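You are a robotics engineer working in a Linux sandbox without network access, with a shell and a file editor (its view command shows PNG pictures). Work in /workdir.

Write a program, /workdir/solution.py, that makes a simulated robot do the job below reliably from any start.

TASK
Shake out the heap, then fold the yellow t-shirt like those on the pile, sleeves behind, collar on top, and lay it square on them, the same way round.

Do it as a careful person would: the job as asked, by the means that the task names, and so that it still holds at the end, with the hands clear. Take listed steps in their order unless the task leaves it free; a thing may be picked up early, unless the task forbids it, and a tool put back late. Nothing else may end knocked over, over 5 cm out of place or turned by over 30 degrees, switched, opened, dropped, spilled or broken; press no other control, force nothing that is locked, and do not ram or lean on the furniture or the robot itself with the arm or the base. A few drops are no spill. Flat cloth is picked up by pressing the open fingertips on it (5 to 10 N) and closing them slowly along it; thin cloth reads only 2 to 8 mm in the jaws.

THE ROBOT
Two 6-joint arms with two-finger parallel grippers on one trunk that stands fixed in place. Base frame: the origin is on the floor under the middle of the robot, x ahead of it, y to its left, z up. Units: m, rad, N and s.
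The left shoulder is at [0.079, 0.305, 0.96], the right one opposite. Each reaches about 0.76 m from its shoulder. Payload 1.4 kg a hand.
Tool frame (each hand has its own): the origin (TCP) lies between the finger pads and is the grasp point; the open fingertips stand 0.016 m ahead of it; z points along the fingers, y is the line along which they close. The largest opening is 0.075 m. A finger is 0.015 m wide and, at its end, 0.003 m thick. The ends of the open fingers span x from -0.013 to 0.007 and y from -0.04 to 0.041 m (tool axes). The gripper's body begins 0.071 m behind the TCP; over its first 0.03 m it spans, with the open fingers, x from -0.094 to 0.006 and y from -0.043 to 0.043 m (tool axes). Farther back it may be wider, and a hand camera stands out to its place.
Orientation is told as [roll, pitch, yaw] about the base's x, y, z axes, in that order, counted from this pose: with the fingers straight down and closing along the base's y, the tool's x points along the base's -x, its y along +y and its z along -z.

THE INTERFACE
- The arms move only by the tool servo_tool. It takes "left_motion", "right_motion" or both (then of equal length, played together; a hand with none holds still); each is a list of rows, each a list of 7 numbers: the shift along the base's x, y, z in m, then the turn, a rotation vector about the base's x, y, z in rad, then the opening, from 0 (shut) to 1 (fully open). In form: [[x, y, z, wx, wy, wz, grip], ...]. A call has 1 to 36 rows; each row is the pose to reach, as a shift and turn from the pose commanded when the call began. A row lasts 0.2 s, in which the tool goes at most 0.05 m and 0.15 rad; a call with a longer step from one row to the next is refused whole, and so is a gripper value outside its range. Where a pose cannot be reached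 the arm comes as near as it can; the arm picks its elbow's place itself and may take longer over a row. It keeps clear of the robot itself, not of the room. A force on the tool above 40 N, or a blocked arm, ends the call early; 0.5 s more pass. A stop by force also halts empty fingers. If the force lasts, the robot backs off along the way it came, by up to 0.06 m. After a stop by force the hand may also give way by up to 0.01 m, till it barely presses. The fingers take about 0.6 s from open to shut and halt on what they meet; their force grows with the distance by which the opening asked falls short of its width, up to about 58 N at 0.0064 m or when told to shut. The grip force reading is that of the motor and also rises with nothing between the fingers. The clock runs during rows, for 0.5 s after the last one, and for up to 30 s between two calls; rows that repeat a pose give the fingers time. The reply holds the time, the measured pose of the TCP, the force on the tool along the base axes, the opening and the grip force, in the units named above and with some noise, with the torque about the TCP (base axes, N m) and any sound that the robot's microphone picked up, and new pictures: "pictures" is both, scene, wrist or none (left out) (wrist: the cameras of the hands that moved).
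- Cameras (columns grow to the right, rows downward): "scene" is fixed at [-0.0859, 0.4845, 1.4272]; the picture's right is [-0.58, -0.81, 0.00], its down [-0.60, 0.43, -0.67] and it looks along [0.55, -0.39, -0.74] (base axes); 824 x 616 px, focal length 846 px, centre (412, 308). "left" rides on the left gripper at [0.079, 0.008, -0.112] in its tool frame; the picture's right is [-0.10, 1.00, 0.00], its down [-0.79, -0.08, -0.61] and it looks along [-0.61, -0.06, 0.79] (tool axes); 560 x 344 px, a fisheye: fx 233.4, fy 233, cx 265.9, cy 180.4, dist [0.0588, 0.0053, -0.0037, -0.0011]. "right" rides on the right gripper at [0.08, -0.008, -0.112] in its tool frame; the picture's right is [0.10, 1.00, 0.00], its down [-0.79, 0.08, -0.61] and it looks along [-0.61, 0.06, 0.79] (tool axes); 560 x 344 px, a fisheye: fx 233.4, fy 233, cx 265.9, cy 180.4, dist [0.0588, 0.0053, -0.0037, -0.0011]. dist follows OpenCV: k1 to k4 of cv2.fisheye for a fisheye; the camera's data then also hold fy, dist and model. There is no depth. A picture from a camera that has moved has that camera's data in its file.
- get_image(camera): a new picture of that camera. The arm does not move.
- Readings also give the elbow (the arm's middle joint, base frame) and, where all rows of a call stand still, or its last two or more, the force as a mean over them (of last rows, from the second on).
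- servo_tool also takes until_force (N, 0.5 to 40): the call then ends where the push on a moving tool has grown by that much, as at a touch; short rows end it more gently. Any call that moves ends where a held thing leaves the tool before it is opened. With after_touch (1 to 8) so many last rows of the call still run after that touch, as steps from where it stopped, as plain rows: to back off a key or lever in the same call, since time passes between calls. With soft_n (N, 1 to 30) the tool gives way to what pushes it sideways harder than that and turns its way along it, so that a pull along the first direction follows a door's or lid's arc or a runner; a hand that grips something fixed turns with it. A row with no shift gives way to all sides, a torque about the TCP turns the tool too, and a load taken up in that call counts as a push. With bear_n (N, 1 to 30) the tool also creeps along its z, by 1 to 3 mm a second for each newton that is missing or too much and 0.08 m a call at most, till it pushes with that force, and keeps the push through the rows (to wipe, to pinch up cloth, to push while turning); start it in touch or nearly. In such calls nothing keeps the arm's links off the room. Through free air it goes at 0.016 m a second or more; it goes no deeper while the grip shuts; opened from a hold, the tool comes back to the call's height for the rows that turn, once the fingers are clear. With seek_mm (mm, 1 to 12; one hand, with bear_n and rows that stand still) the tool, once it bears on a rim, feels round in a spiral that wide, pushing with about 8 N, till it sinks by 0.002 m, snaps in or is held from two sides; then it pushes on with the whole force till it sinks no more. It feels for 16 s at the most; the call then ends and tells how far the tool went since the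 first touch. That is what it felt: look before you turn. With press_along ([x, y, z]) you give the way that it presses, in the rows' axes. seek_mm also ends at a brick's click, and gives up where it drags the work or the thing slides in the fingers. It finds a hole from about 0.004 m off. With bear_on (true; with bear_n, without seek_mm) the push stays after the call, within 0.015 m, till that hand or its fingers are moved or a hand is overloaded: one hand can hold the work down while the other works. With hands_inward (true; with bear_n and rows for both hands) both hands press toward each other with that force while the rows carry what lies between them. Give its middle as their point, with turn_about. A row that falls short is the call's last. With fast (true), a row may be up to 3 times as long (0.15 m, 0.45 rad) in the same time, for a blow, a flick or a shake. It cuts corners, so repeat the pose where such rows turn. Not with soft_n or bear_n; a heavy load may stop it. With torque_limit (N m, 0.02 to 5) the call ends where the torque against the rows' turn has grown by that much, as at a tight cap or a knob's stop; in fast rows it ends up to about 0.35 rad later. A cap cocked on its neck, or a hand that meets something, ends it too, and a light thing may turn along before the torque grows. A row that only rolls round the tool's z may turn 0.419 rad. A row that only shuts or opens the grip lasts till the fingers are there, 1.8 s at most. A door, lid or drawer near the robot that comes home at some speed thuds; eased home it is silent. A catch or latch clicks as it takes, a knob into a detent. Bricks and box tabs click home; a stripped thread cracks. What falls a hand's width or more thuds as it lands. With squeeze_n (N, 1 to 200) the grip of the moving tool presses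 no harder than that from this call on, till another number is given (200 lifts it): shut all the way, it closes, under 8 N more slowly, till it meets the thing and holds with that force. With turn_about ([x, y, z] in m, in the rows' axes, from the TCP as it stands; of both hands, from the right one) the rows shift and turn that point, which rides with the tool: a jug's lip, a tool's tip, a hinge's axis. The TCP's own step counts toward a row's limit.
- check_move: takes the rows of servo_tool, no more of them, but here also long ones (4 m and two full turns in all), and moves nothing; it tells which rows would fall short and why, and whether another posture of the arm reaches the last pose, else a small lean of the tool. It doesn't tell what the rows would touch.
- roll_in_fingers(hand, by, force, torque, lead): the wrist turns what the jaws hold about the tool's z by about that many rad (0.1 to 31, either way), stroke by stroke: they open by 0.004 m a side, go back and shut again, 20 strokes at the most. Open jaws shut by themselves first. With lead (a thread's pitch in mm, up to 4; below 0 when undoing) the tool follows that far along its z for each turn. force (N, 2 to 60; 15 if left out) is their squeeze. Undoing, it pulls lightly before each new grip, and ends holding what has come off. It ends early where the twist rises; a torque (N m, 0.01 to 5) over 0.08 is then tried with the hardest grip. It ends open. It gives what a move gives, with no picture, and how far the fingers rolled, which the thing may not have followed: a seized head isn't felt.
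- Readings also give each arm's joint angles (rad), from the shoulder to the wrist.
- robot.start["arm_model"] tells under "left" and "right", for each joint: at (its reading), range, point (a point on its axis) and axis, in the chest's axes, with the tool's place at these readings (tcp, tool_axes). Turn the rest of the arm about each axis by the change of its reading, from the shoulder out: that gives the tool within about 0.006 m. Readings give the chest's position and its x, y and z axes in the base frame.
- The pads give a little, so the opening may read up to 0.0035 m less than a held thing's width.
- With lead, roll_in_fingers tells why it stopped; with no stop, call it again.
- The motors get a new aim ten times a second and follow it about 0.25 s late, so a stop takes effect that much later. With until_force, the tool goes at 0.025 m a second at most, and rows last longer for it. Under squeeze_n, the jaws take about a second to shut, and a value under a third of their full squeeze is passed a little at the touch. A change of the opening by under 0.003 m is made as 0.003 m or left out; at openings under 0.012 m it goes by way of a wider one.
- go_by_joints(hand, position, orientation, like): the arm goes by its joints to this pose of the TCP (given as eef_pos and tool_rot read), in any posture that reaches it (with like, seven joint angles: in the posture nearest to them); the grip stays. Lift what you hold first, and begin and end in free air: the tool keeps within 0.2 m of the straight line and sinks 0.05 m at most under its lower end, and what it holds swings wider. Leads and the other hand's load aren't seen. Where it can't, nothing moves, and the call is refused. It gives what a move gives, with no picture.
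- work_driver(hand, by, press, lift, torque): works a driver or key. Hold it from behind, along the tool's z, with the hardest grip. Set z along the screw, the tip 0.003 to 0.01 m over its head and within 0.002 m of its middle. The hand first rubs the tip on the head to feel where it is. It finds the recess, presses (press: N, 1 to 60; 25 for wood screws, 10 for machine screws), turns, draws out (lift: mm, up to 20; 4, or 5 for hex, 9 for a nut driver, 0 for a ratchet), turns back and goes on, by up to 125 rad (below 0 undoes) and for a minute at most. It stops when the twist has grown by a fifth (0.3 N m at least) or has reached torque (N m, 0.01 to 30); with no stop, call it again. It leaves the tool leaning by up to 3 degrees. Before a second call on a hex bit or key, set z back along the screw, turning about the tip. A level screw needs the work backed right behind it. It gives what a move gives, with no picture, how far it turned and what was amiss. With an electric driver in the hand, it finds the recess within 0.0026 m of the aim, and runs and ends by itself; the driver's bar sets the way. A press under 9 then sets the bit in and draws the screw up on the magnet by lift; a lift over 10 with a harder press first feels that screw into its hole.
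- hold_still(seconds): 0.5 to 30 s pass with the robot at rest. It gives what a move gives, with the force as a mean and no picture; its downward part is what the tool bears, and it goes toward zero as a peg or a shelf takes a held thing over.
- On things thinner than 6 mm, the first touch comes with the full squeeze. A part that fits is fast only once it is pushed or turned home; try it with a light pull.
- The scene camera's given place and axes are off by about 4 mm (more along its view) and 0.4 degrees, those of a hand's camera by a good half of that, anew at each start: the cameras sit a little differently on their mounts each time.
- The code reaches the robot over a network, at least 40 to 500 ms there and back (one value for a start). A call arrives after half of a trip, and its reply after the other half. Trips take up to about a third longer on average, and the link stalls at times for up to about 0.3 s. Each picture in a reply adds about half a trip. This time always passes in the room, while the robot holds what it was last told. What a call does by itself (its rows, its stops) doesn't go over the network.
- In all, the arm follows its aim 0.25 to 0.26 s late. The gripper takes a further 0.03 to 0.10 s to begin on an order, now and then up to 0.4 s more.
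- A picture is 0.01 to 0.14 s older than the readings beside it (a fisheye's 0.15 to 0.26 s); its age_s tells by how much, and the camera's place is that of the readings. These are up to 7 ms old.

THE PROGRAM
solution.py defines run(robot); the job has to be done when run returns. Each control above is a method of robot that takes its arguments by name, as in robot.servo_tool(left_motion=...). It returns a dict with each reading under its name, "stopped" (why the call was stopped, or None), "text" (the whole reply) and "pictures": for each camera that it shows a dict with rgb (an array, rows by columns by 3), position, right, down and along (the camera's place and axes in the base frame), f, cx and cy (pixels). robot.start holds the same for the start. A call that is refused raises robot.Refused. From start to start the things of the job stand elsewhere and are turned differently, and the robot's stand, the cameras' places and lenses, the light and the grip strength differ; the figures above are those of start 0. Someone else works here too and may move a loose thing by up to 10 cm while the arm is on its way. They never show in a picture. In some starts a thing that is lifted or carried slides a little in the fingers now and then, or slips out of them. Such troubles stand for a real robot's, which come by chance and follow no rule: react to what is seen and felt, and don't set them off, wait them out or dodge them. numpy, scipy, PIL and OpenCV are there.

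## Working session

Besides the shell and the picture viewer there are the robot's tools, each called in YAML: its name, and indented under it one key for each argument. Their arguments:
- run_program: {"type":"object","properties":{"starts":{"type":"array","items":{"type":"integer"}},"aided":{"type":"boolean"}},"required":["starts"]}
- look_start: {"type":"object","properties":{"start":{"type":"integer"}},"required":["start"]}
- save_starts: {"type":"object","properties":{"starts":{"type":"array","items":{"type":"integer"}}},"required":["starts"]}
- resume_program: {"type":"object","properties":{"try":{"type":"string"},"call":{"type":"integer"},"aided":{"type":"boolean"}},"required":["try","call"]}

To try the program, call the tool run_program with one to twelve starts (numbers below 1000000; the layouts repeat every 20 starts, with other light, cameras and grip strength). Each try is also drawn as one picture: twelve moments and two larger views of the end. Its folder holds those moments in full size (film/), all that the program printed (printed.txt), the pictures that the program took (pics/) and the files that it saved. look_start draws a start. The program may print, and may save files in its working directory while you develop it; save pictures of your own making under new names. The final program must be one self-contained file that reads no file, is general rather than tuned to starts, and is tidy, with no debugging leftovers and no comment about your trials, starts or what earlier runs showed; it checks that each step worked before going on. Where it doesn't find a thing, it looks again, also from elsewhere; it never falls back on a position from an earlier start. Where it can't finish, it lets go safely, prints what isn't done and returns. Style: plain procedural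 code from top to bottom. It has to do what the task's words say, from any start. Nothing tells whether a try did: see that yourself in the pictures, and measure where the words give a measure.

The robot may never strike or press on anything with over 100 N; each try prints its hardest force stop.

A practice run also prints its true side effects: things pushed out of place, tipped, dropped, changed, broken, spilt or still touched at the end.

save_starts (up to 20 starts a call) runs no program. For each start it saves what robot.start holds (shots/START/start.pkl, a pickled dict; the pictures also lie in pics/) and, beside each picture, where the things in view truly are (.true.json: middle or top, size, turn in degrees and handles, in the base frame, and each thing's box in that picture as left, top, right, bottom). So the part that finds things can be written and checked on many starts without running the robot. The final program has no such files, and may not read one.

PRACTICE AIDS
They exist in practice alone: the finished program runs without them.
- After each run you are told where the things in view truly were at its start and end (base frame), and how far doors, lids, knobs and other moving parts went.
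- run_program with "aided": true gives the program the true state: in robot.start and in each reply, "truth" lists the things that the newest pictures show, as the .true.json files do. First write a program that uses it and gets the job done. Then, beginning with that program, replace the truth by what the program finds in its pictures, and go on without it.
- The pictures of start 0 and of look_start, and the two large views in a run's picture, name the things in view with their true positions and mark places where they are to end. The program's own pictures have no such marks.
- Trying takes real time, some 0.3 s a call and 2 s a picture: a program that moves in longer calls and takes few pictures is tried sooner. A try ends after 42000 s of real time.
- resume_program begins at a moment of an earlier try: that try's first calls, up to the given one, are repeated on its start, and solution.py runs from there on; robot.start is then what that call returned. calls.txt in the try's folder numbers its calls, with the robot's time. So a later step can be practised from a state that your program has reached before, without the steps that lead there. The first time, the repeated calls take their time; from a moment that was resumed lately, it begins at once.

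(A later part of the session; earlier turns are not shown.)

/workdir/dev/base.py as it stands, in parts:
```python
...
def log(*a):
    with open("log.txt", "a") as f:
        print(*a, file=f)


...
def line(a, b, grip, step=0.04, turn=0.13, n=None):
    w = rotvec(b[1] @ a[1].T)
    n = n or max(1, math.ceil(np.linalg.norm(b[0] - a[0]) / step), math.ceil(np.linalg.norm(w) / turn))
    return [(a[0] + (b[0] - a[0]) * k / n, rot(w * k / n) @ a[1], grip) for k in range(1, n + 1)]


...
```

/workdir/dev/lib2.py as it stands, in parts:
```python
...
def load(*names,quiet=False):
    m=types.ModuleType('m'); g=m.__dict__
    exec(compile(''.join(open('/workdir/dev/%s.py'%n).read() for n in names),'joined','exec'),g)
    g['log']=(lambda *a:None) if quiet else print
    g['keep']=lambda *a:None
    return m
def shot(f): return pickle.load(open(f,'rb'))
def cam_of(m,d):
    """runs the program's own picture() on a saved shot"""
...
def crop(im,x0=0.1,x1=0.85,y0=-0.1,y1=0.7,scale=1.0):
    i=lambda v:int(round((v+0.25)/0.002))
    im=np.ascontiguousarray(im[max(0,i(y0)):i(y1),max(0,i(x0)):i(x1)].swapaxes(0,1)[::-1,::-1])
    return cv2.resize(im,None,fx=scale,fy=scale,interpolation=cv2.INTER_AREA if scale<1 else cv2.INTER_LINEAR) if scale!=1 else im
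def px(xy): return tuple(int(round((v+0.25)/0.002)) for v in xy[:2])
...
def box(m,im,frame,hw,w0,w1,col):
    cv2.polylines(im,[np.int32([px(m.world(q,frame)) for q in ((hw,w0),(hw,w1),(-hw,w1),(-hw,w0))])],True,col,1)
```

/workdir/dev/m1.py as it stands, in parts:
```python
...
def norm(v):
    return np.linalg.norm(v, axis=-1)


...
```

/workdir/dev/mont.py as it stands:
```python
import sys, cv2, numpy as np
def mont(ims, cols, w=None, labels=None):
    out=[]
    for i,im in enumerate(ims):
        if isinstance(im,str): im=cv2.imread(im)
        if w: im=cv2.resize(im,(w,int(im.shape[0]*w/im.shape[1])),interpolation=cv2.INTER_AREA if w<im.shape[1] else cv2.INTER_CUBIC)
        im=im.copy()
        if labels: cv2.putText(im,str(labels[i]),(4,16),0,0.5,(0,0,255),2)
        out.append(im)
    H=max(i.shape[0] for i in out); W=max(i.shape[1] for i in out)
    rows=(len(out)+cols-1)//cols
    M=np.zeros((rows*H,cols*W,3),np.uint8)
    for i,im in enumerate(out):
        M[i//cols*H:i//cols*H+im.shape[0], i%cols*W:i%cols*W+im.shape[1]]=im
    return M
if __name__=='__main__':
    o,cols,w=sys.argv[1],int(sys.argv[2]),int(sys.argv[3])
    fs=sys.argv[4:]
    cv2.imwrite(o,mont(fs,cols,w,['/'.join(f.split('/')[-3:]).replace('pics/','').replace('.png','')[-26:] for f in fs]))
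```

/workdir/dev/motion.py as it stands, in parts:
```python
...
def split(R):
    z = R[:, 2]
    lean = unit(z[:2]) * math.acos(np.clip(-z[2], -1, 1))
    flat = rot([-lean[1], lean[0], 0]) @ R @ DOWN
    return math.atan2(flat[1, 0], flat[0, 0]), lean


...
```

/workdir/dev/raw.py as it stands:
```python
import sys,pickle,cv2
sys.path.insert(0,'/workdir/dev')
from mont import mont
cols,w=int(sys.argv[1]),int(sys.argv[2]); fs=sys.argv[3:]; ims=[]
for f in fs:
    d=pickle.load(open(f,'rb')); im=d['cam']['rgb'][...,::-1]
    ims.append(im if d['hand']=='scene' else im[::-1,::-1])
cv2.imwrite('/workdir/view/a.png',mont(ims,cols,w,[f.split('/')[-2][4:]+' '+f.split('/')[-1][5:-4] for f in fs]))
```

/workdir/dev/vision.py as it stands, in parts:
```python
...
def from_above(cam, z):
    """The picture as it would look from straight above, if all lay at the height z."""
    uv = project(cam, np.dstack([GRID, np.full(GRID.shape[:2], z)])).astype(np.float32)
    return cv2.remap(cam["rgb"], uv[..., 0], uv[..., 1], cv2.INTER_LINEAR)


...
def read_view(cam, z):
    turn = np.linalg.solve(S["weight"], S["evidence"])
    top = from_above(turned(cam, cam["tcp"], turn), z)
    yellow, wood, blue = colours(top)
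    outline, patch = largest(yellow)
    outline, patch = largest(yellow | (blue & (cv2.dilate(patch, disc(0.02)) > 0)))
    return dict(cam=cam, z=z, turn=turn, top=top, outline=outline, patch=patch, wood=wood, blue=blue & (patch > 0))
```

View /workdir/view/a.png

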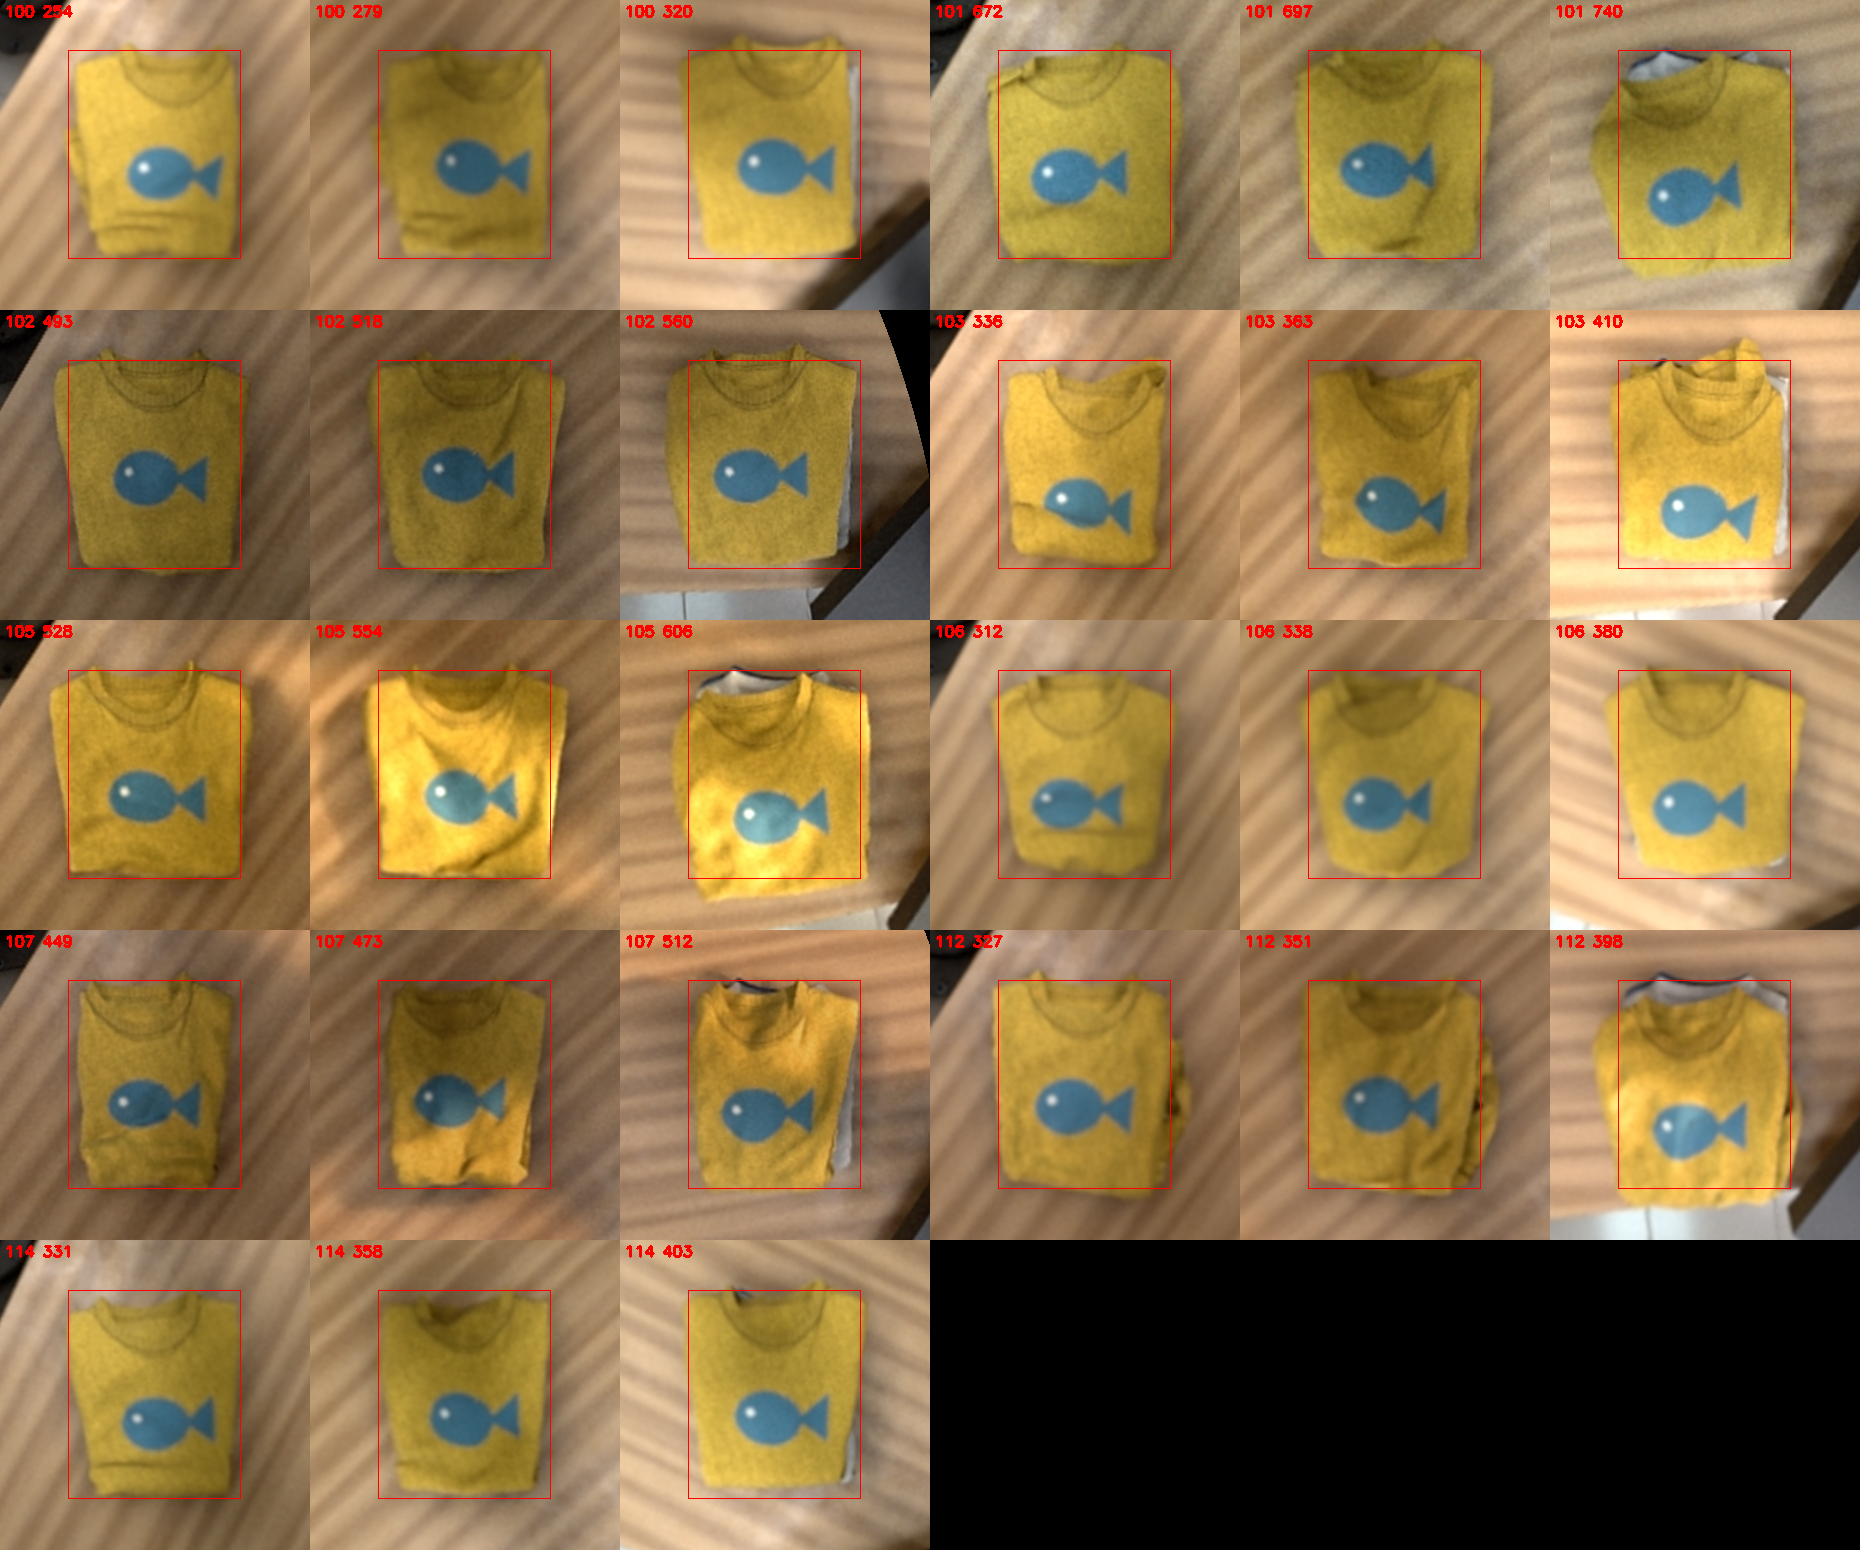

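```bash
cd /workdir; stat -c '%y %n' runs/048_start101/log.txt runs/048_start100/log.txt runs/048_start101/shot_001* | cut -c12-19,36-; cat > /tmp/t75.py <<'EOF'
import sys,re,glob,numpy as np,pickle
pat=re.compile(r'  t=([\d.]+) \((\d+)s\) (left|right) to \[([^\]]*)\] y(\S+) \[([^\]]*)\] err \[([^\]]*)\] \[([^\]]*)\] F \[([^\]]*)\] open (\S+)')
BASE={'left':np.array([.06,.3]),'right':np.array([.06,-.3])}
rec=[]
for r in sorted(glob.glob('runs/04[238]_*')):
    L=open(r+'/log.txt').read().split('\n'); move=None; att={}; hist={'left':[],'right':[]}; shift={}
    for l in L:
        if l.startswith('MOVE'): move=l.split()[1]
        if l.startswith('PINCH'): att[l.split()[1]]=0
        if l.startswith('shift'):
            w=l.split(); h=w[2] if w[1]=='again' else w[1]; hist[h]=[]; shift[h]=True
        k=pat.match(l)
        if k and shift.get(k[3]):
            h=k[3]; p=np.array(k[4].split(),float); e=np.array(k[7].split(),float); F=np.array(k[9].split(','),float); o=float(k[10]); lean=np.array(k[6].split(),float)
            hist[h].append((p,e,F,o))
            if o<0.02 and len(hist[h])>1:
                pre=hist[h][-2]
                rec.append(dict(run=r[5:8],s=r.split('start')[1],t=float(k[1]),h=h,move=move,att=att.get(h,0),r=np.linalg.norm(p[:2]-BASE[h]),o=o,F=pre[2][2],zcmd=pre[0][2],zm=pre[0][2]+pre[1][2],n=len(hist[h])-1,Fc=F[2],lean=np.linalg.norm(lean),F0=hist[h][0][2][2]))
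                att[h]=att.get(h,0)+1; shift[h]=False
pickle.dump(rec,open('/tmp/pinches.pkl','wb'))
for run in ('042','043','048'):
    out=[]
    for a,b in ((0,.3),(.3,.42),(.42,.52),(.52,.58),(.58,.62),(.62,.8)):
        x=[q for q in rec if q['run']==run and q['att']==0 and a<=q['r']<b]
        if x: out.append('%.2f: %d/%d F%.1f n%.1f'%(a,sum(q['o']<0.00195 for q in x),len(x),np.mean([q['F'] for q in x]),np.mean([q['n'] for q in x])))
    print(run,' | '.join(out))
for s in sorted({q['s'] for q in rec if q['run']=='048'}):
    print(s,' '.join('%s%s%.2f:%.1f(%.0f)'%(q['move'][:2],q['h'][0],q['r'],q['o']*1000,q['F']) for q in rec if q['s']==s and q['o']<0.00195))
EOF
python3 /tmp/t75.py
```

```text
11:29:07 runs/048_start101/log.txt
10:08:47 runs/048_start100/log.txt
08:29:01 runs/048_start101/shot_001_003_left_after_heap.pkl
042 0.00: 5/61 F11.8 n3.1 | 0.30: 6/88 F9.8 n1.8 | 0.42: 8/73 F9.8 n1.3 | 0.52: 10/71 F9.6 n1.3 | 0.58: 3/21 F9.6 n1.5 | 0.62: 1/5 F7.5 n1.2
043 0.00: 6/79 F12.0 n3.0 | 0.30: 5/109 F9.5 n2.0 | 0.42: 8/99 F10.5 n1.2 | 0.52: 8/73 F10.1 n1.2 | 0.58: 11/41 F9.9 n1.4 | 0.62: 7/11 F9.8 n1.5
048 0.00: 2/51 F9.1 n1.8 | 0.30: 5/87 F10.0 n1.5 | 0.42: 7/71 F9.7 n1.3 | 0.52: 12/61 F10.4 n1.3 | 0.58: 13/39 F9.7 n1.6 | 0.62: 0/9 F10.1 n1.7
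100 pal0.54:1.4(8) pal0.53:1.7(9)
101 par0.60:0.0(14) par0.60:1.8(9) pal0.58:0.0(9) pal0.57:0.0(9) shl0.60:0.0(9) sll0.61:0.0(8) sll0.60:0.0(12) har0.62:1.3(14)
102 her0.53:1.8(10) her0.55:0.0(5) her0.54:1.8(11) her0.54:0.0(9) hal0.28:1.8(11) hal0.30:1.6(13)
103 shl0.61:0.0(11) her0.49:1.8(12) her0.49:0.0(8)
105 til0.40:1.9(14) til0.40:0.0(11) pal0.56:0.0(11) pal0.55:1.9(11) her0.62:1.9(6) shl0.57:0.0(13) shl0.56:0.0(11) shl0.54:1.9(7) her0.51:1.3(9) her0.52:1.3(8) sll0.59:0.0(10) sll0.59:0.8(14) tul0.61:1.8(12) tul0.61:1.8(13) sll0.54:1.9(14) sll0.54:1.8(8)
106 hel0.26:1.9(6) hel0.27:1.6(6)
107 flr0.60:1.7(6) flr0.61:1.2(7)
108 her0.49:1.9(9) har0.57:0.0(9) har0.58:0.0(8) har0.58:0.0(5)
112 til0.34:1.6(14) til0.33:1.3(13) pal0.46:1.9(13) pal0.45:0.0(12) sll0.56:0.0(13) sll0.56:0.0(10)
113 pal0.58:0.0(10) par0.58:1.6(9) pal0.51:1.6(9) pal0.50:1.6(13) pal0.54:1.6(10) pal0.53:1.6(14) shl0.62:0.0(12) shl0.60:0.0(14) col0.33:0.0(15) col0.32:0.0(11) col0.31:1.6(13) sll0.60:0.0(11) sll0.59:0.0(10)
114 
119 til0.41:1.9(14) til0.40:1.5(10) par0.61:1.9(14) par0.62:1.9(12) par0.52:1.5(9) par0.52:1.9(7) til0.48:1.9(10) til0.48:1.9(7)
```

```bash
cd /workdir; cat /tmp/raw.py; ls runs/048_start108/ | grep shot | awk -F_ '$3>=310 && $3<=350' ; ls runs/048_start119 | grep shot | tail -8; awk '/MOVE half/,/TROUBLE/' runs/048_start108/log.txt | cut -c1-190
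```

```text
import sys,pickle,cv2,numpy as np
cols=int(sys.argv[1]); ims=[]
for f in sys.argv[2:]:
    d=pickle.load(open(f,'rb')); im=cv2.cvtColor(np.ascontiguousarray(d['cam']['rgb']),cv2.COLOR_RGB2BGR)
    if d['hand']=='scene': im=im[272:,264:]
    im=cv2.resize(im,(560,344)); cv2.putText(im,f.split('/')[-2][-2:]+' '+f.split('/')[-1][5:-4],(4,16),0,0.55,(0,0,255),2); ims.append(im)
while len(ims)%cols: ims.append(np.zeros_like(ims[0]))
cv2.imwrite('/workdir/view/a.png',np.vstack([np.hstack(ims[i:i+cols]) for i in range(0,len(ims),cols)]))
shot_037_318_left_side.pkl
shot_038_322_left_hover.pkl
shot_039_322_right_hover.pkl
shot_040_329_right_hover.pkl
shot_041_336_right_hover.pkl
shot_042_346_left_after_heap.pkl
shot_065_524_left_hover.pkl
shot_066_539_left_side.pkl
shot_067_544_left_hover.pkl
shot_068_544_right_hover.pkl
shot_069_561_left_half.pkl
shot_070_566_left_hover.pkl
shot_071_566_right_hover.pkl
shot_072_586_left_flipped.pkl
MOVE half
AXIS [0.009 0.03 ] [0.002 0.35 ]
LENGTH 0.4146425449064426 0.30057105388773114
PINCH left (array([0.368, 0.349]), array([ 0.882, -0.472])) (1.0665073069610276, array([-0.055, -0.289])) r 0.311 opening 0.044
PINCH right (array([0.299, 0.232]), array([ 0.882, -0.472])) (1.1017149653121148, array([0.304, 0.393])) r 0.580 opening 0.044
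  t=322.5 (11s) left to [0.368 0.344 0.819] y1.1 [-0.1 -0.3] err [-0.002  0.     0.001] [0.011 0.004 0.011] F [-0.3, -0.3, 2.1] open 0.0443   
  t=322.5 (11s) right to [0.299 0.228 0.817] y1.1 [0.3 0.4] err [-0.001  0.     0.001] [-0.005  0.008  0.009] F [-3.8, -8.8, 0.1] open 0.0443   
shift left [ 0.004 -0.   ] agree 0.99
shift right [ 0.014 -0.016] agree 0.96
eps [-0.029  0.04  -0.011]
  t=325.0 (35s) left to [0.372 0.344 0.757] y1.1 [-0.1 -0.3] err [0.001 0.    0.002] [-0.008  0.004 -0.001] F [0.4, 0.3, 6.0] open 0.0443   
  t=325.0 (35s) right to [0.313 0.212 0.755] y1.1 [0.3 0.4] err [ 0.    -0.     0.001] [-0.    -0.003 -0.007] F [-2.1, -3.9, 1.8] open 0.0443   
  t=325.9 (31s) right to [0.313 0.212 0.75 ] y1.1 [0.3 0.4] err [ 0.    -0.001  0.005] [-0.002 -0.002 -0.007] F [-5.0, -8.2, 8.9] open 0.0443   
  t=328.1 (68s) left to [0.391 0.334 0.757] y1.1 [-0.1 -0.3] err [-0.003 -0.001  0.002] [-0.021  0.014 -0.01 ] F [-2.6, -0.2, 2.6] open 0.0021   
  t=328.1 (68s) right to [0.333 0.202 0.75 ] y1.1 [0.3 0.4] err [-0.008  0.008  0.003] [0.037 0.031 0.006] F [-1.5, 4.5, 5.1] open 0.0   
EMPTY ['right'] [0.0]
  t=329.9 (58s) right to [0.325 0.209 0.823] y1.1 [0.3 0.4] err [ 0.003 -0.001 -0.002] [ 0.001 -0.013 -0.003] F [2.6, 4.9, -1.6] open 0.0523   
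shift right [ 0.014 -0.01 ] agree 0.94
eps [-0.029  0.04  -0.011]
  t=332.0 (60s) right to [0.316 0.216 0.755] y1.1 [0.4 0.4] err [-0.002  0.001  0.003] [0.005 0.009 0.005] F [-0.1, -0.6, 2.2] open 0.0523   
  t=332.9 (24s) right to [0.316 0.216 0.75 ] y1.1 [0.4 0.4] err [-0.003  0.002  0.007] [0.003 0.009 0.005] F [-1.2, 0.3, 8.5] open 0.0521   
  t=334.7 (39s) right to [0.34  0.204 0.75 ] y1.1 [0.4 0.4] err [-0.004  0.005  0.004] [ 0.027  0.022 -0.003] F [-2.3, -5.4, 2.4] open 0.0   
EMPTY ['right'] [0.0]
  t=336.4 (35s) right to [0.336 0.209 0.823] y1.1 [0.3 0.4] err [ 0.    -0.    -0.003] [-0.005 -0.002  0.007] F [-0.9, -1.8, -2.2] open 0.0521   
shift right [ 0.014 -0.008] agree 0.93
eps [-0.029  0.04  -0.011]
  t=338.5 (34s) right to [0.324 0.214 0.755] y1.1 [0.3 0.4] err [-0.001 -0.     0.003] [ 0.003  0.007 -0.003] F [-3.3, -6.8, 1.5] open 0.0659   
  t=339.5 (19s) right to [0.324 0.214 0.749] y1.1 [0.3 0.4] err [-0.    -0.     0.005] [ 0.004  0.008 -0.002] F [2.9, 5.3, 5.1] open 0.0659   
  t=341.2 (35s) right to [0.353 0.199 0.749] y1.1 [0.3 0.4] err [-0.002  0.003  0.004] [ 0.013  0.015 -0.006] F [-1.0, -0.9, 1.1] open 0.0   
EMPTY ['right'] [0.0]
TROUBLE the fingers got no hold on the shirt
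```

```bash
cd /workdir; python3 /tmp/raw.py 3 runs/048_start108/shot_03[7-9]* runs/048_start108/shot_04[0-2]* runs/048_start119/shot_069* runs/048_start119/shot_07[0-2]*; awk '/MOVE flip/,/TROUBLE/' runs/048_start119/log.txt | cut -c1-190
```

```text
MOVE flip
PINCH left (array([0.468, 0.333]), array([ 0.933, -0.36 ])) (1.1897647142854686, array([-0.019, -0.293])) r 0.412 opening 0.048
PINCH right (array([0.424, 0.204]), array([ 0.933, -0.36 ])) (1.2318002379505473, array([0.3 , 0.56])) r 0.619 opening 0.048
  t=566.1 (9s) left to [0.471 0.328 0.819] y1.2 [-0.  -0.3] err [-0.001  0.     0.   ] [0.012 0.003 0.013] F [-0.1, 0.3, 2.0] open 0.0477   
  t=566.1 (9s) right to [0.426 0.199 0.817] y1.2 [0.3 0.6] err [-0.004 -0.004  0.004] [ 0.     0.015 -0.005] F [-7.8, -9.2, 1.1] open 0.048   
shift left [-0.006 -0.002] agree 0.99
shift right [ 0.006 -0.   ] agree 0.98
eps [ 0.017  0.02  -0.038]
  t=569.4 (32s) left to [0.465 0.326 0.755] y1.2 [-0.  -0.3] err [-0.001 -0.002  0.003] [-0.015 -0.     0.   ] F [-0.5, 0.2, 5.5] open 0.0474   
  t=569.4 (32s) right to [0.432 0.198 0.755] y1.2 [0.3 0.6] err [-0.001  0.002  0.007] [ 0.004 -0.002  0.009] F [-7.3, -11.2, 13.9] open 0.048   
  t=571.3 (62s) left to [0.487 0.317 0.755] y1.2 [-0.  -0.3] err [-0.005 -0.005  0.006] [-0.037  0.013 -0.007] F [-3.5, 0.4, 4.7] open 0.0068   
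  t=571.3 (62s) right to [0.454 0.189 0.755] y1.2 [0.3 0.6] err [0.004 0.012 0.009] [ 0.044 -0.029  0.013] F [-6.8, -5.3, 6.3] open 0.0084   
  t=573.6 (64s) left to [0.487 0.302 0.99 ] y1.1 [ 0.1 -0.3] err [-0.001 -0.001 -0.003] [ 0.     0.004 -0.002] F [10.1, 1.7, 3.4] open 0.0065   
  t=573.6 (64s) right to [0.461 0.191 0.993] y1.2 [0.5 0.8] err [ 0.     0.003 -0.004] [-0.004 -0.004  0.016] F [9.0, 9.0, 1.2] open 0.0081   
  t=575.9 (48s) left to [0.264 0.306 0.985] y1.1 [-0.1 -0.3] err [-0.     0.     0.004] [-0.009 -0.004  0.003] F [4.0, 0.6, 1.1] open 0.0065   
  t=575.9 (48s) right to [0.226 0.194 0.985] y1.1 [0.2 0.4] err [0.001 0.    0.003] [ 0.005 -0.006 -0.   ] F [-3.1, -10.1, -5.0] open 0.0077   
  t=578.0 (38s) left to [0.386 0.264 0.88 ] y1.1 [-0.1 -0.2] err [-0.002  0.    -0.   ] [-0.001  0.004 -0.008] F [-6.0, -0.3, 0.7] open 0.0065   
  t=578.0 (38s) right to [0.347 0.153 0.88 ] y1.1 [0.1 0.5] err [ 0.    -0.001  0.   ] [-0.011 -0.    -0.013] F [-5.6, -7.3, -0.6] open 0.0077   
  t=580.3 (42s) left to [0.508 0.222 0.772] y1.1 [-0.2 -0.2] err [-0.    -0.003  0.001] [-0.008  0.002 -0.003] F [-10.7, 0.8, 2.7] open 0.0068   
  t=580.3 (42s) right to [0.47  0.111 0.772] y1.1 [0.  0.6] err [-0.     0.005  0.002] [ 0.015 -0.001 -0.002] F [-10.4, -8.2, 2.8] open 0.0081   
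  t=583.3 (37s) left to [0.553 0.21  0.89 ] y1.1 [ 0.1 -0.2] err [ 0.001  0.002 -0.004] [ 0.009 -0.001  0.004] F [-3.5, 1.2, -2.8] open 0.0298   
  t=583.3 (37s) right to [0.507 0.07  0.899] y1.1 [0.1 0.7] err [ 0.001 -0.001 -0.007] [-0.015 -0.004  0.005] F [8.1, 4.5, 2.3] open 0.0301   
  t=586.4 (6s) left to [0.407 0.204 1.251] y1.7 [ 0.8 -0.2] err [-0.002 -0.001 -0.   ] [0.001 0.003 0.   ] F [1.4, 1.3, 5.2] open 0.0074   
  t=586.4 (6s) right to [ 0.38 -0.23  0.98] y0.3 [0. 0.] err [-0.002 -0.001  0.002] [ 0.012 -0.001  0.002] F [3.1, 0.8, -0.6] open 0.0081   
SNAP 72 flipped left None None None None
FOLDED yellow (array([0.428, 0.186]), array([-0.982,  0.19 ])) score 0.52 print [ 0.004 -0.035] 0.0025399999999999997
TROUBLE the folded shirt does not show its front
```

View /workdir/view/a.png

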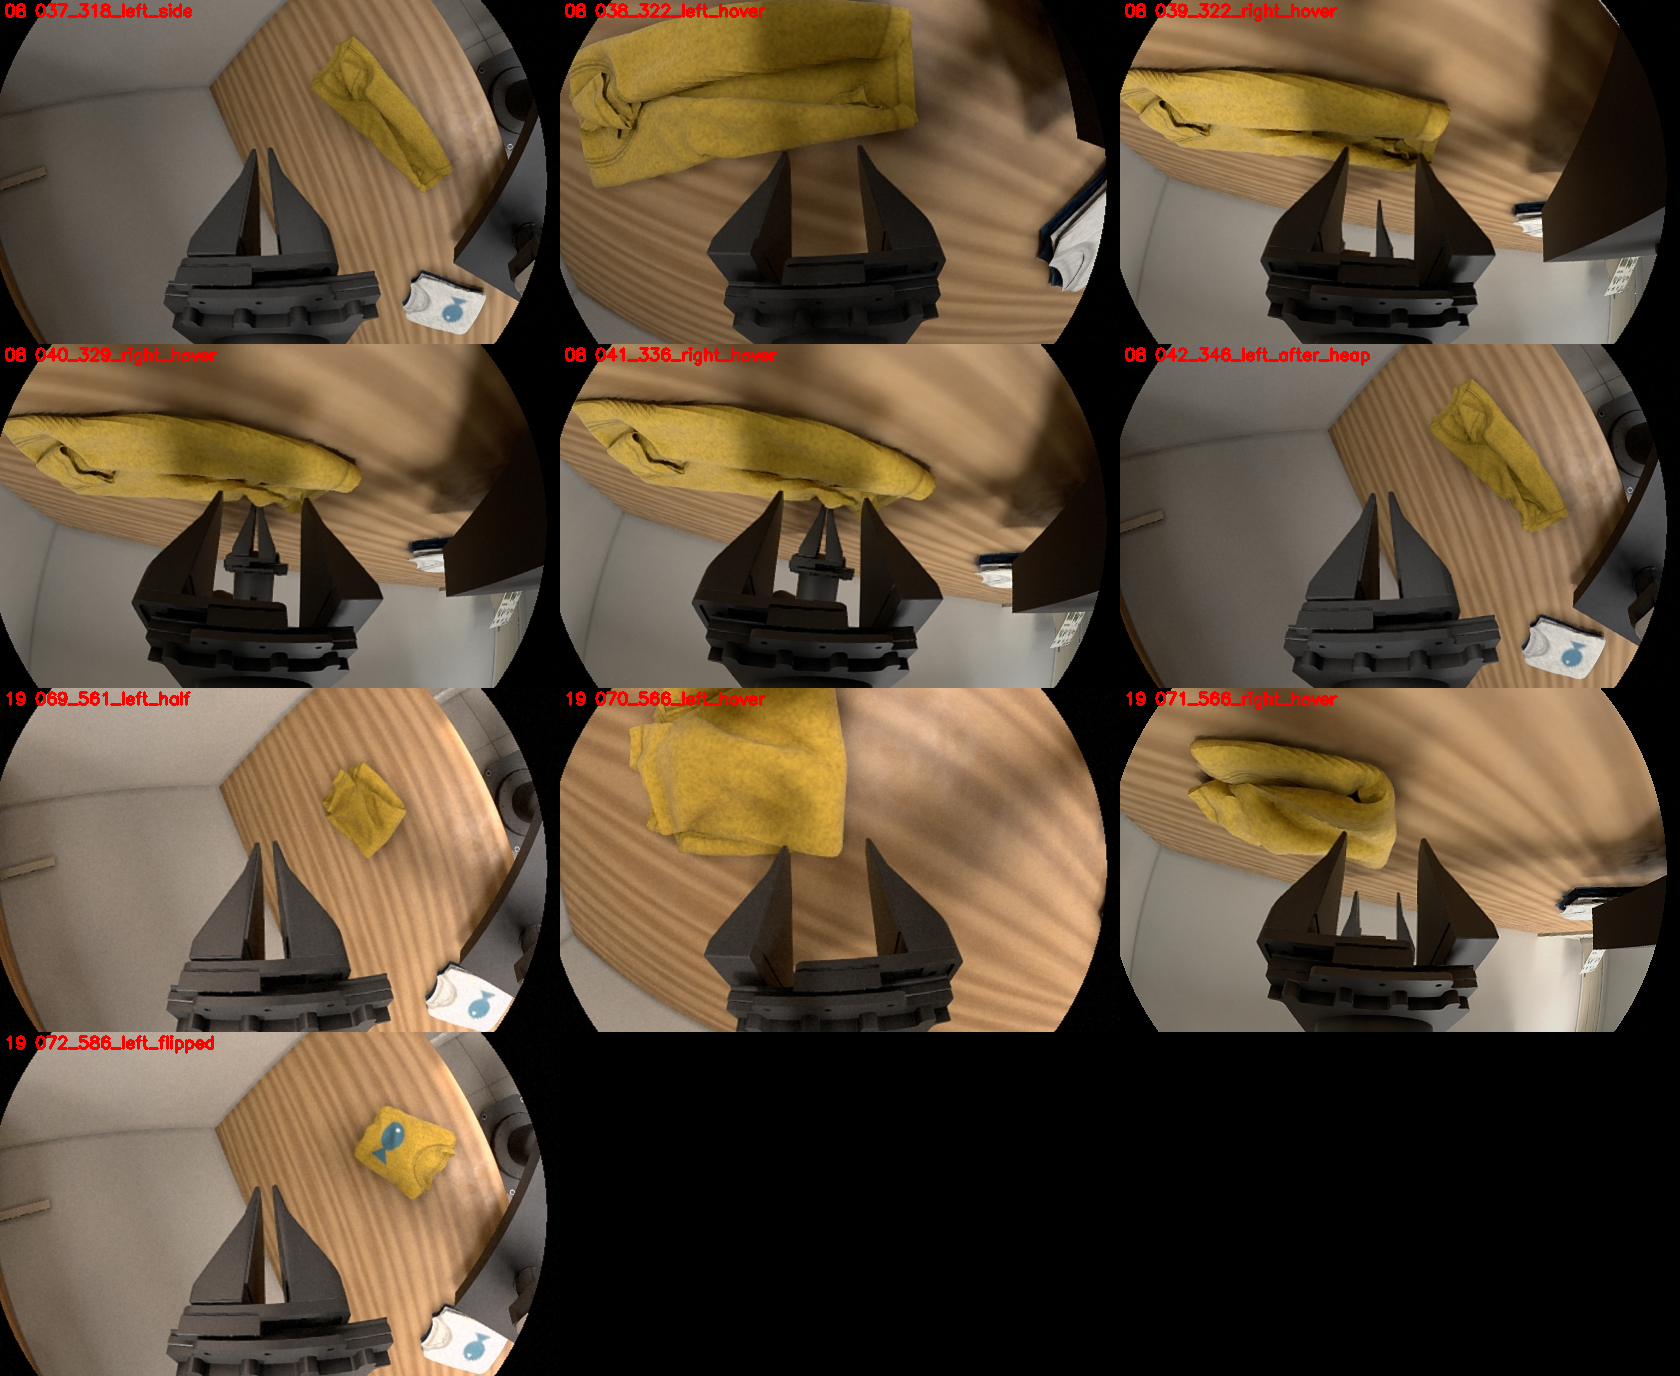

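```bash
cd /workdir; cat > /tmp/t76.py <<'EOF'
import sys,re; sys.path.insert(0,'/workdir/dev')
from lib2 import *
m=load('m1','m2','m3','m4',quiet=True); ims=[];names=[]
for r in sys.argv[2:]:
    L=open(r+'/log.txt').read().split('\n'); cur=None; start=False; items=[]
    for l in L:
        if l.startswith('SNAP') and l.split()[2] in('side','after_hem','half','flipped'):
            cur=dict(n=int(l.split()[1]),fr=None,g=[],mv='',e='',tag=l.split()[2]); items.append(cur)
        elif l.startswith('SNAP') and l.split()[2].startswith('after'): cur=None
        if not cur: continue
        if l.startswith(('FOLLOW','FLAT')) and 'None' not in l:
            a=re.findall(r'array\(\[([^\]]*)\]\)',l); cur['fr']=tuple(np.array(x.split(','),float) for x in a)
        if l.startswith('MOVE') and not cur['mv']: cur['mv']=l.split()[1]
        if l.startswith('EMPTY'): cur['e']+='E'
        if l.startswith('PINCH'): cur['g'].append(np.array(re.findall(r'array\(\[([^\]]*)\]\)',l)[0].split(','),float))
    for c in items:
        if c['tag']=='after_hem' and c['mv']!='corner' or c['mv'] in('lay',) or (c['tag']=='flipped' and not c['mv'] and len(glob.glob(r+'/*flipped*'))>1): continue
        d=shot(glob.glob(r+'/shot_%03d_*'%c['n'])[0]); v=m.read_view([cam_of(m,d)],0.744 if c['tag'] in('side','after_hem') else 0.755)
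        im=np.ascontiguousarray(v['top'][...,::-1])
        if c['fr']: box(m,im,c['fr'],0.0945,0,0.425,(255,255,255))
        for g in c['g']: cv2.circle(im,px(g),3,(0,0,255),-1)
        ims.append(crop(im,0.2,0.76,-0.04,0.52,0.83)); names.append('%s %s %s'%(r[-3:],c['mv'],c['e']))
cv2.imwrite('/workdir/view/a.png',mont(ims,int(sys.argv[1]),None,names))
EOF
python3 /tmp/t76.py 8 runs/048_start{108,113,119,101,102,105,112}
```

```text
(no output)
```

View /workdir/view/a.png

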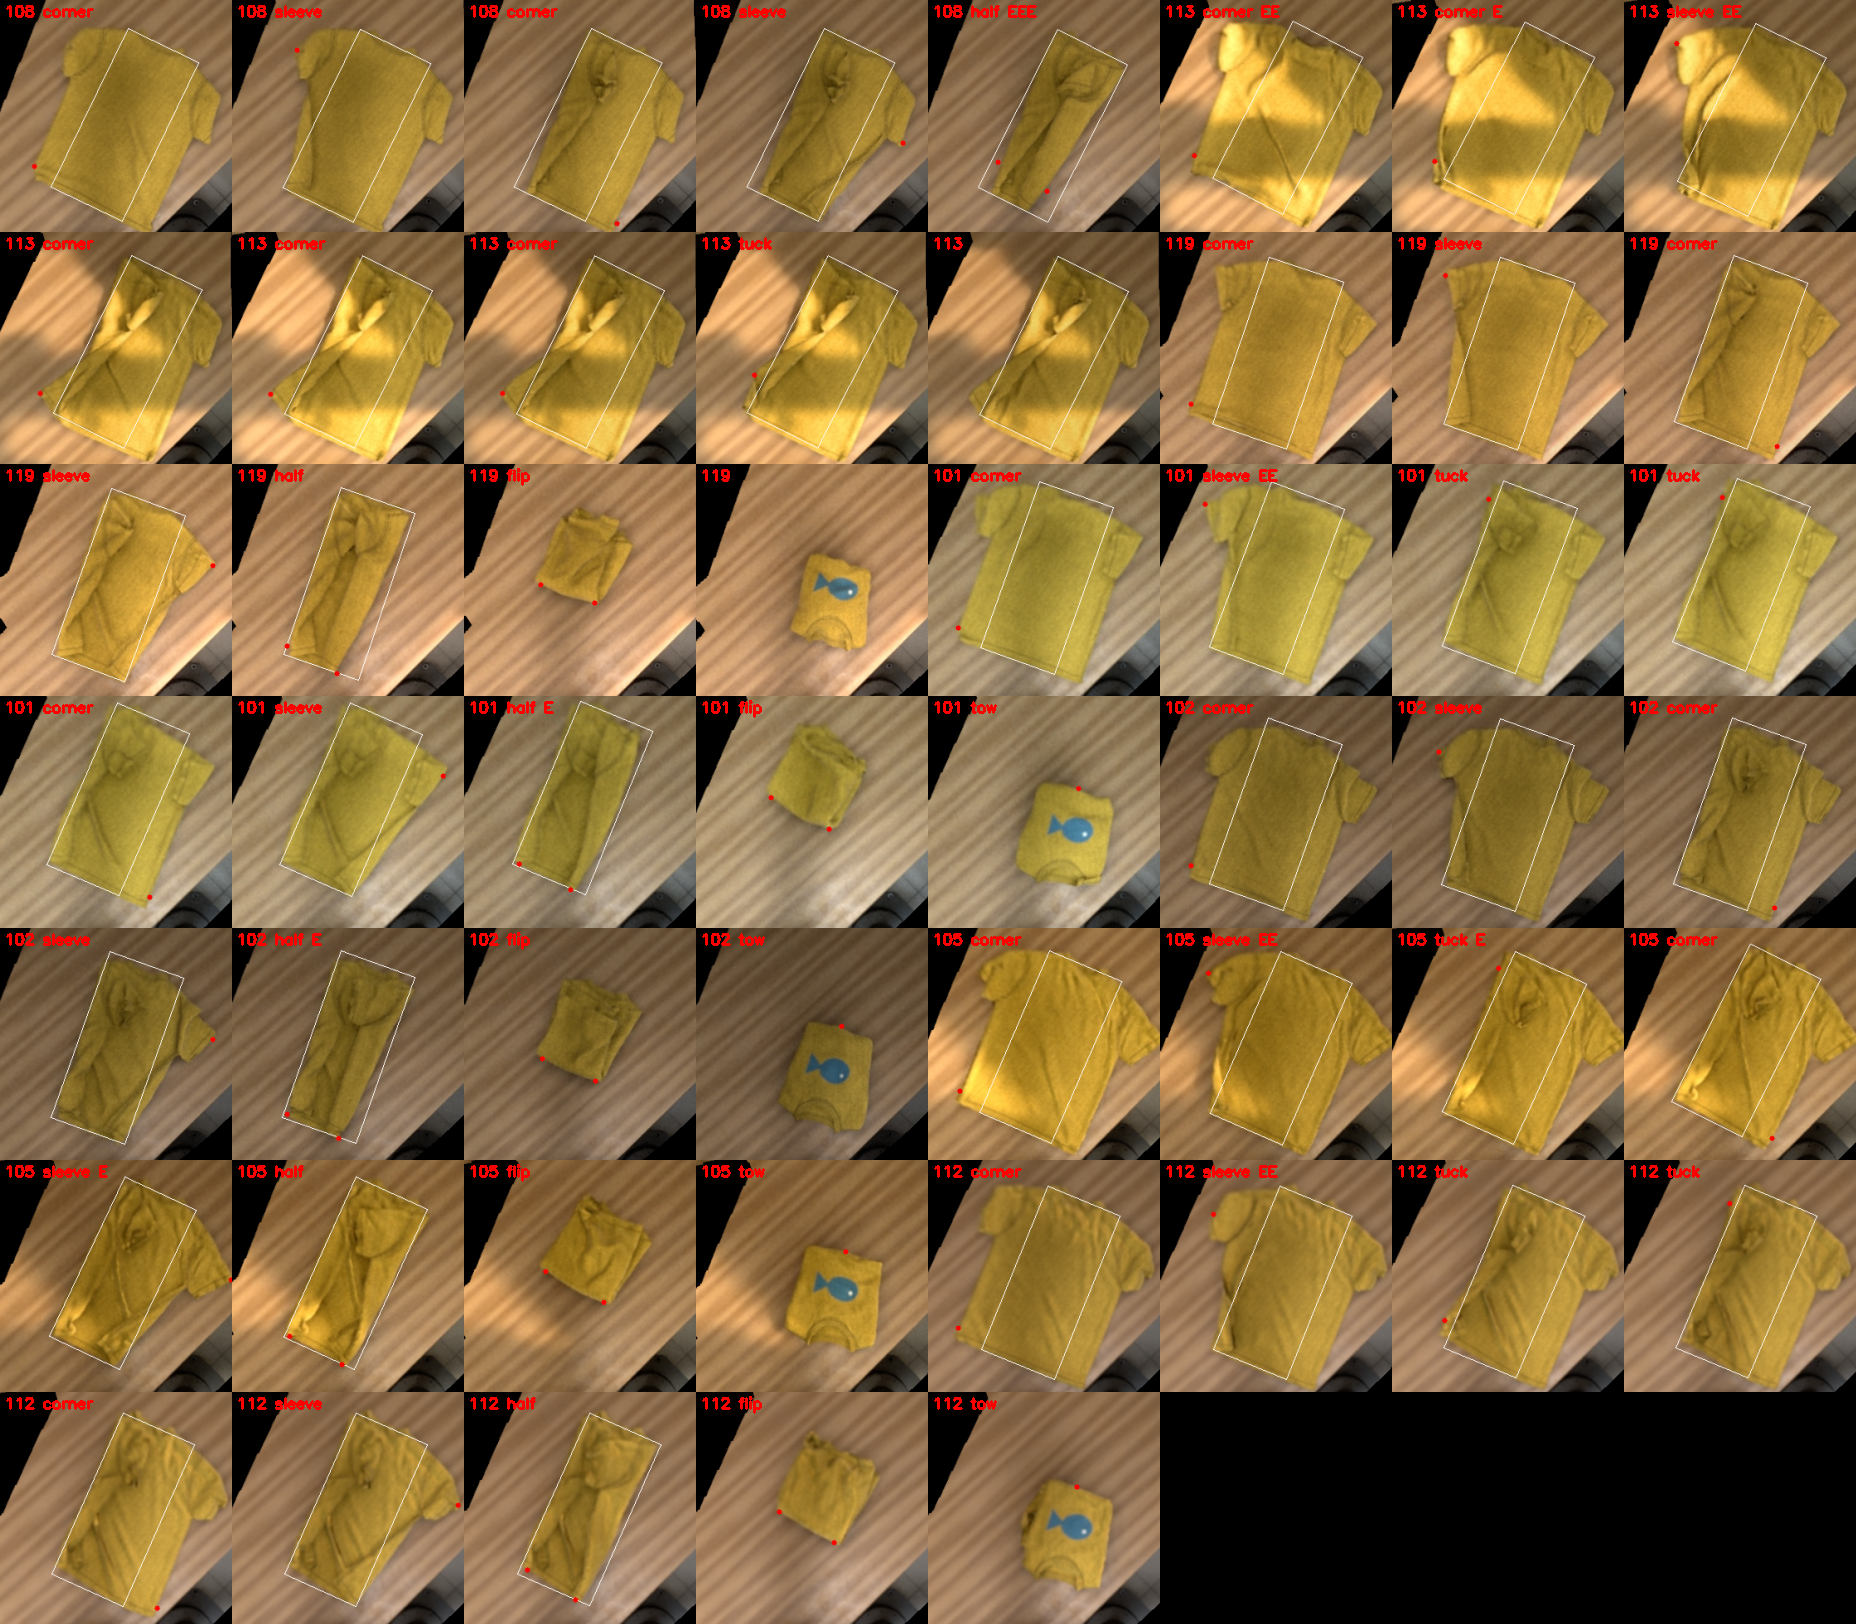

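```bash
cd /workdir; cat > /tmp/t77.py <<'EOF'
import sys,re; sys.path.insert(0,'/workdir/dev')
from lib2 import *
m=load('m1','m2','m3','m4',quiet=True); ims=[];names=[]
pat=re.compile(r'  t=([\d.]+) \((\d+)s\) (left|right) to \[([^\]]*)\] y(\S+) \[([^\]]*)\] err \[([^\]]*)\] \[([^\]]*)\] F \[([^\]]*)\] open (\S+)')
rec=[q for q in pickle.load(open('/tmp/pinches.pkl','rb')) if q['run']=='048']
sel=[i for i,q in enumerate(rec) if q['att']==0 and q['o']<0.0005 and q['r']>0.5]
for i in sel:
    q0=rec[i]; r='runs/048_start'+q0['s']; seq=[q for q in rec[i:i+5] if q['h']==q0['h'] and q['s']==q0['s']][:3]
    L=[pat.match(l) for l in open(r+'/log.txt')]; L=[k for k in L if k and k[3]==q0['h']]
    shots=sorted(glob.glob(r+'/shot_*_%s_hover.pkl'%q0['h'])); c=None
    for n in range(3):
        q=seq[n] if n<len(seq) and seq[n]['att']==n else None
        if not q: ims.append(np.zeros((200,200,3),np.uint8)); names.append(''); continue
        f=[f for f in shots if int(f.split('_')[-3])<q['t']][-1]; d=shot(f); cam=cam_of(m,d); im=np.ascontiguousarray(m.from_above(cam,0.744)[...,::-1])
        j=[j for j,k in enumerate(L) if float(k[1])==q['t']][0]; k=L[j-1]
        p=np.array(k[4].split(),float)+np.array(k[7].split(),float); R=d['pose'][1]; o=float(k[10])
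        if c is None: c=p
        im=cv2.resize(im,None,fx=2.5,fy=2.5); P=lambda v:tuple(int(round((x+0.25)/0.002*2.5)) for x in v[:2])
        for s in (1,-1): cv2.line(im,P(p+R@[0.007,s*o/2,0.016]),P(p+R@[-0.013,s*o/2,0.016]),(0,0,255),2)
        a,b=P(c); im=np.ascontiguousarray(im[b-100:b+100,a-100:a+100].swapaxes(0,1)[::-1,::-1])
        ims.append(im); names.append('%s %s%s %.1f l%.1f'%(q['s'],q['move'][:2],q['h'][0],q['o']*1000,q['lean']))
cv2.imwrite('/workdir/view/a.png',mont(ims,9,None,names))
EOF
python3 /tmp/t77.py
```

```text
(no output)
```

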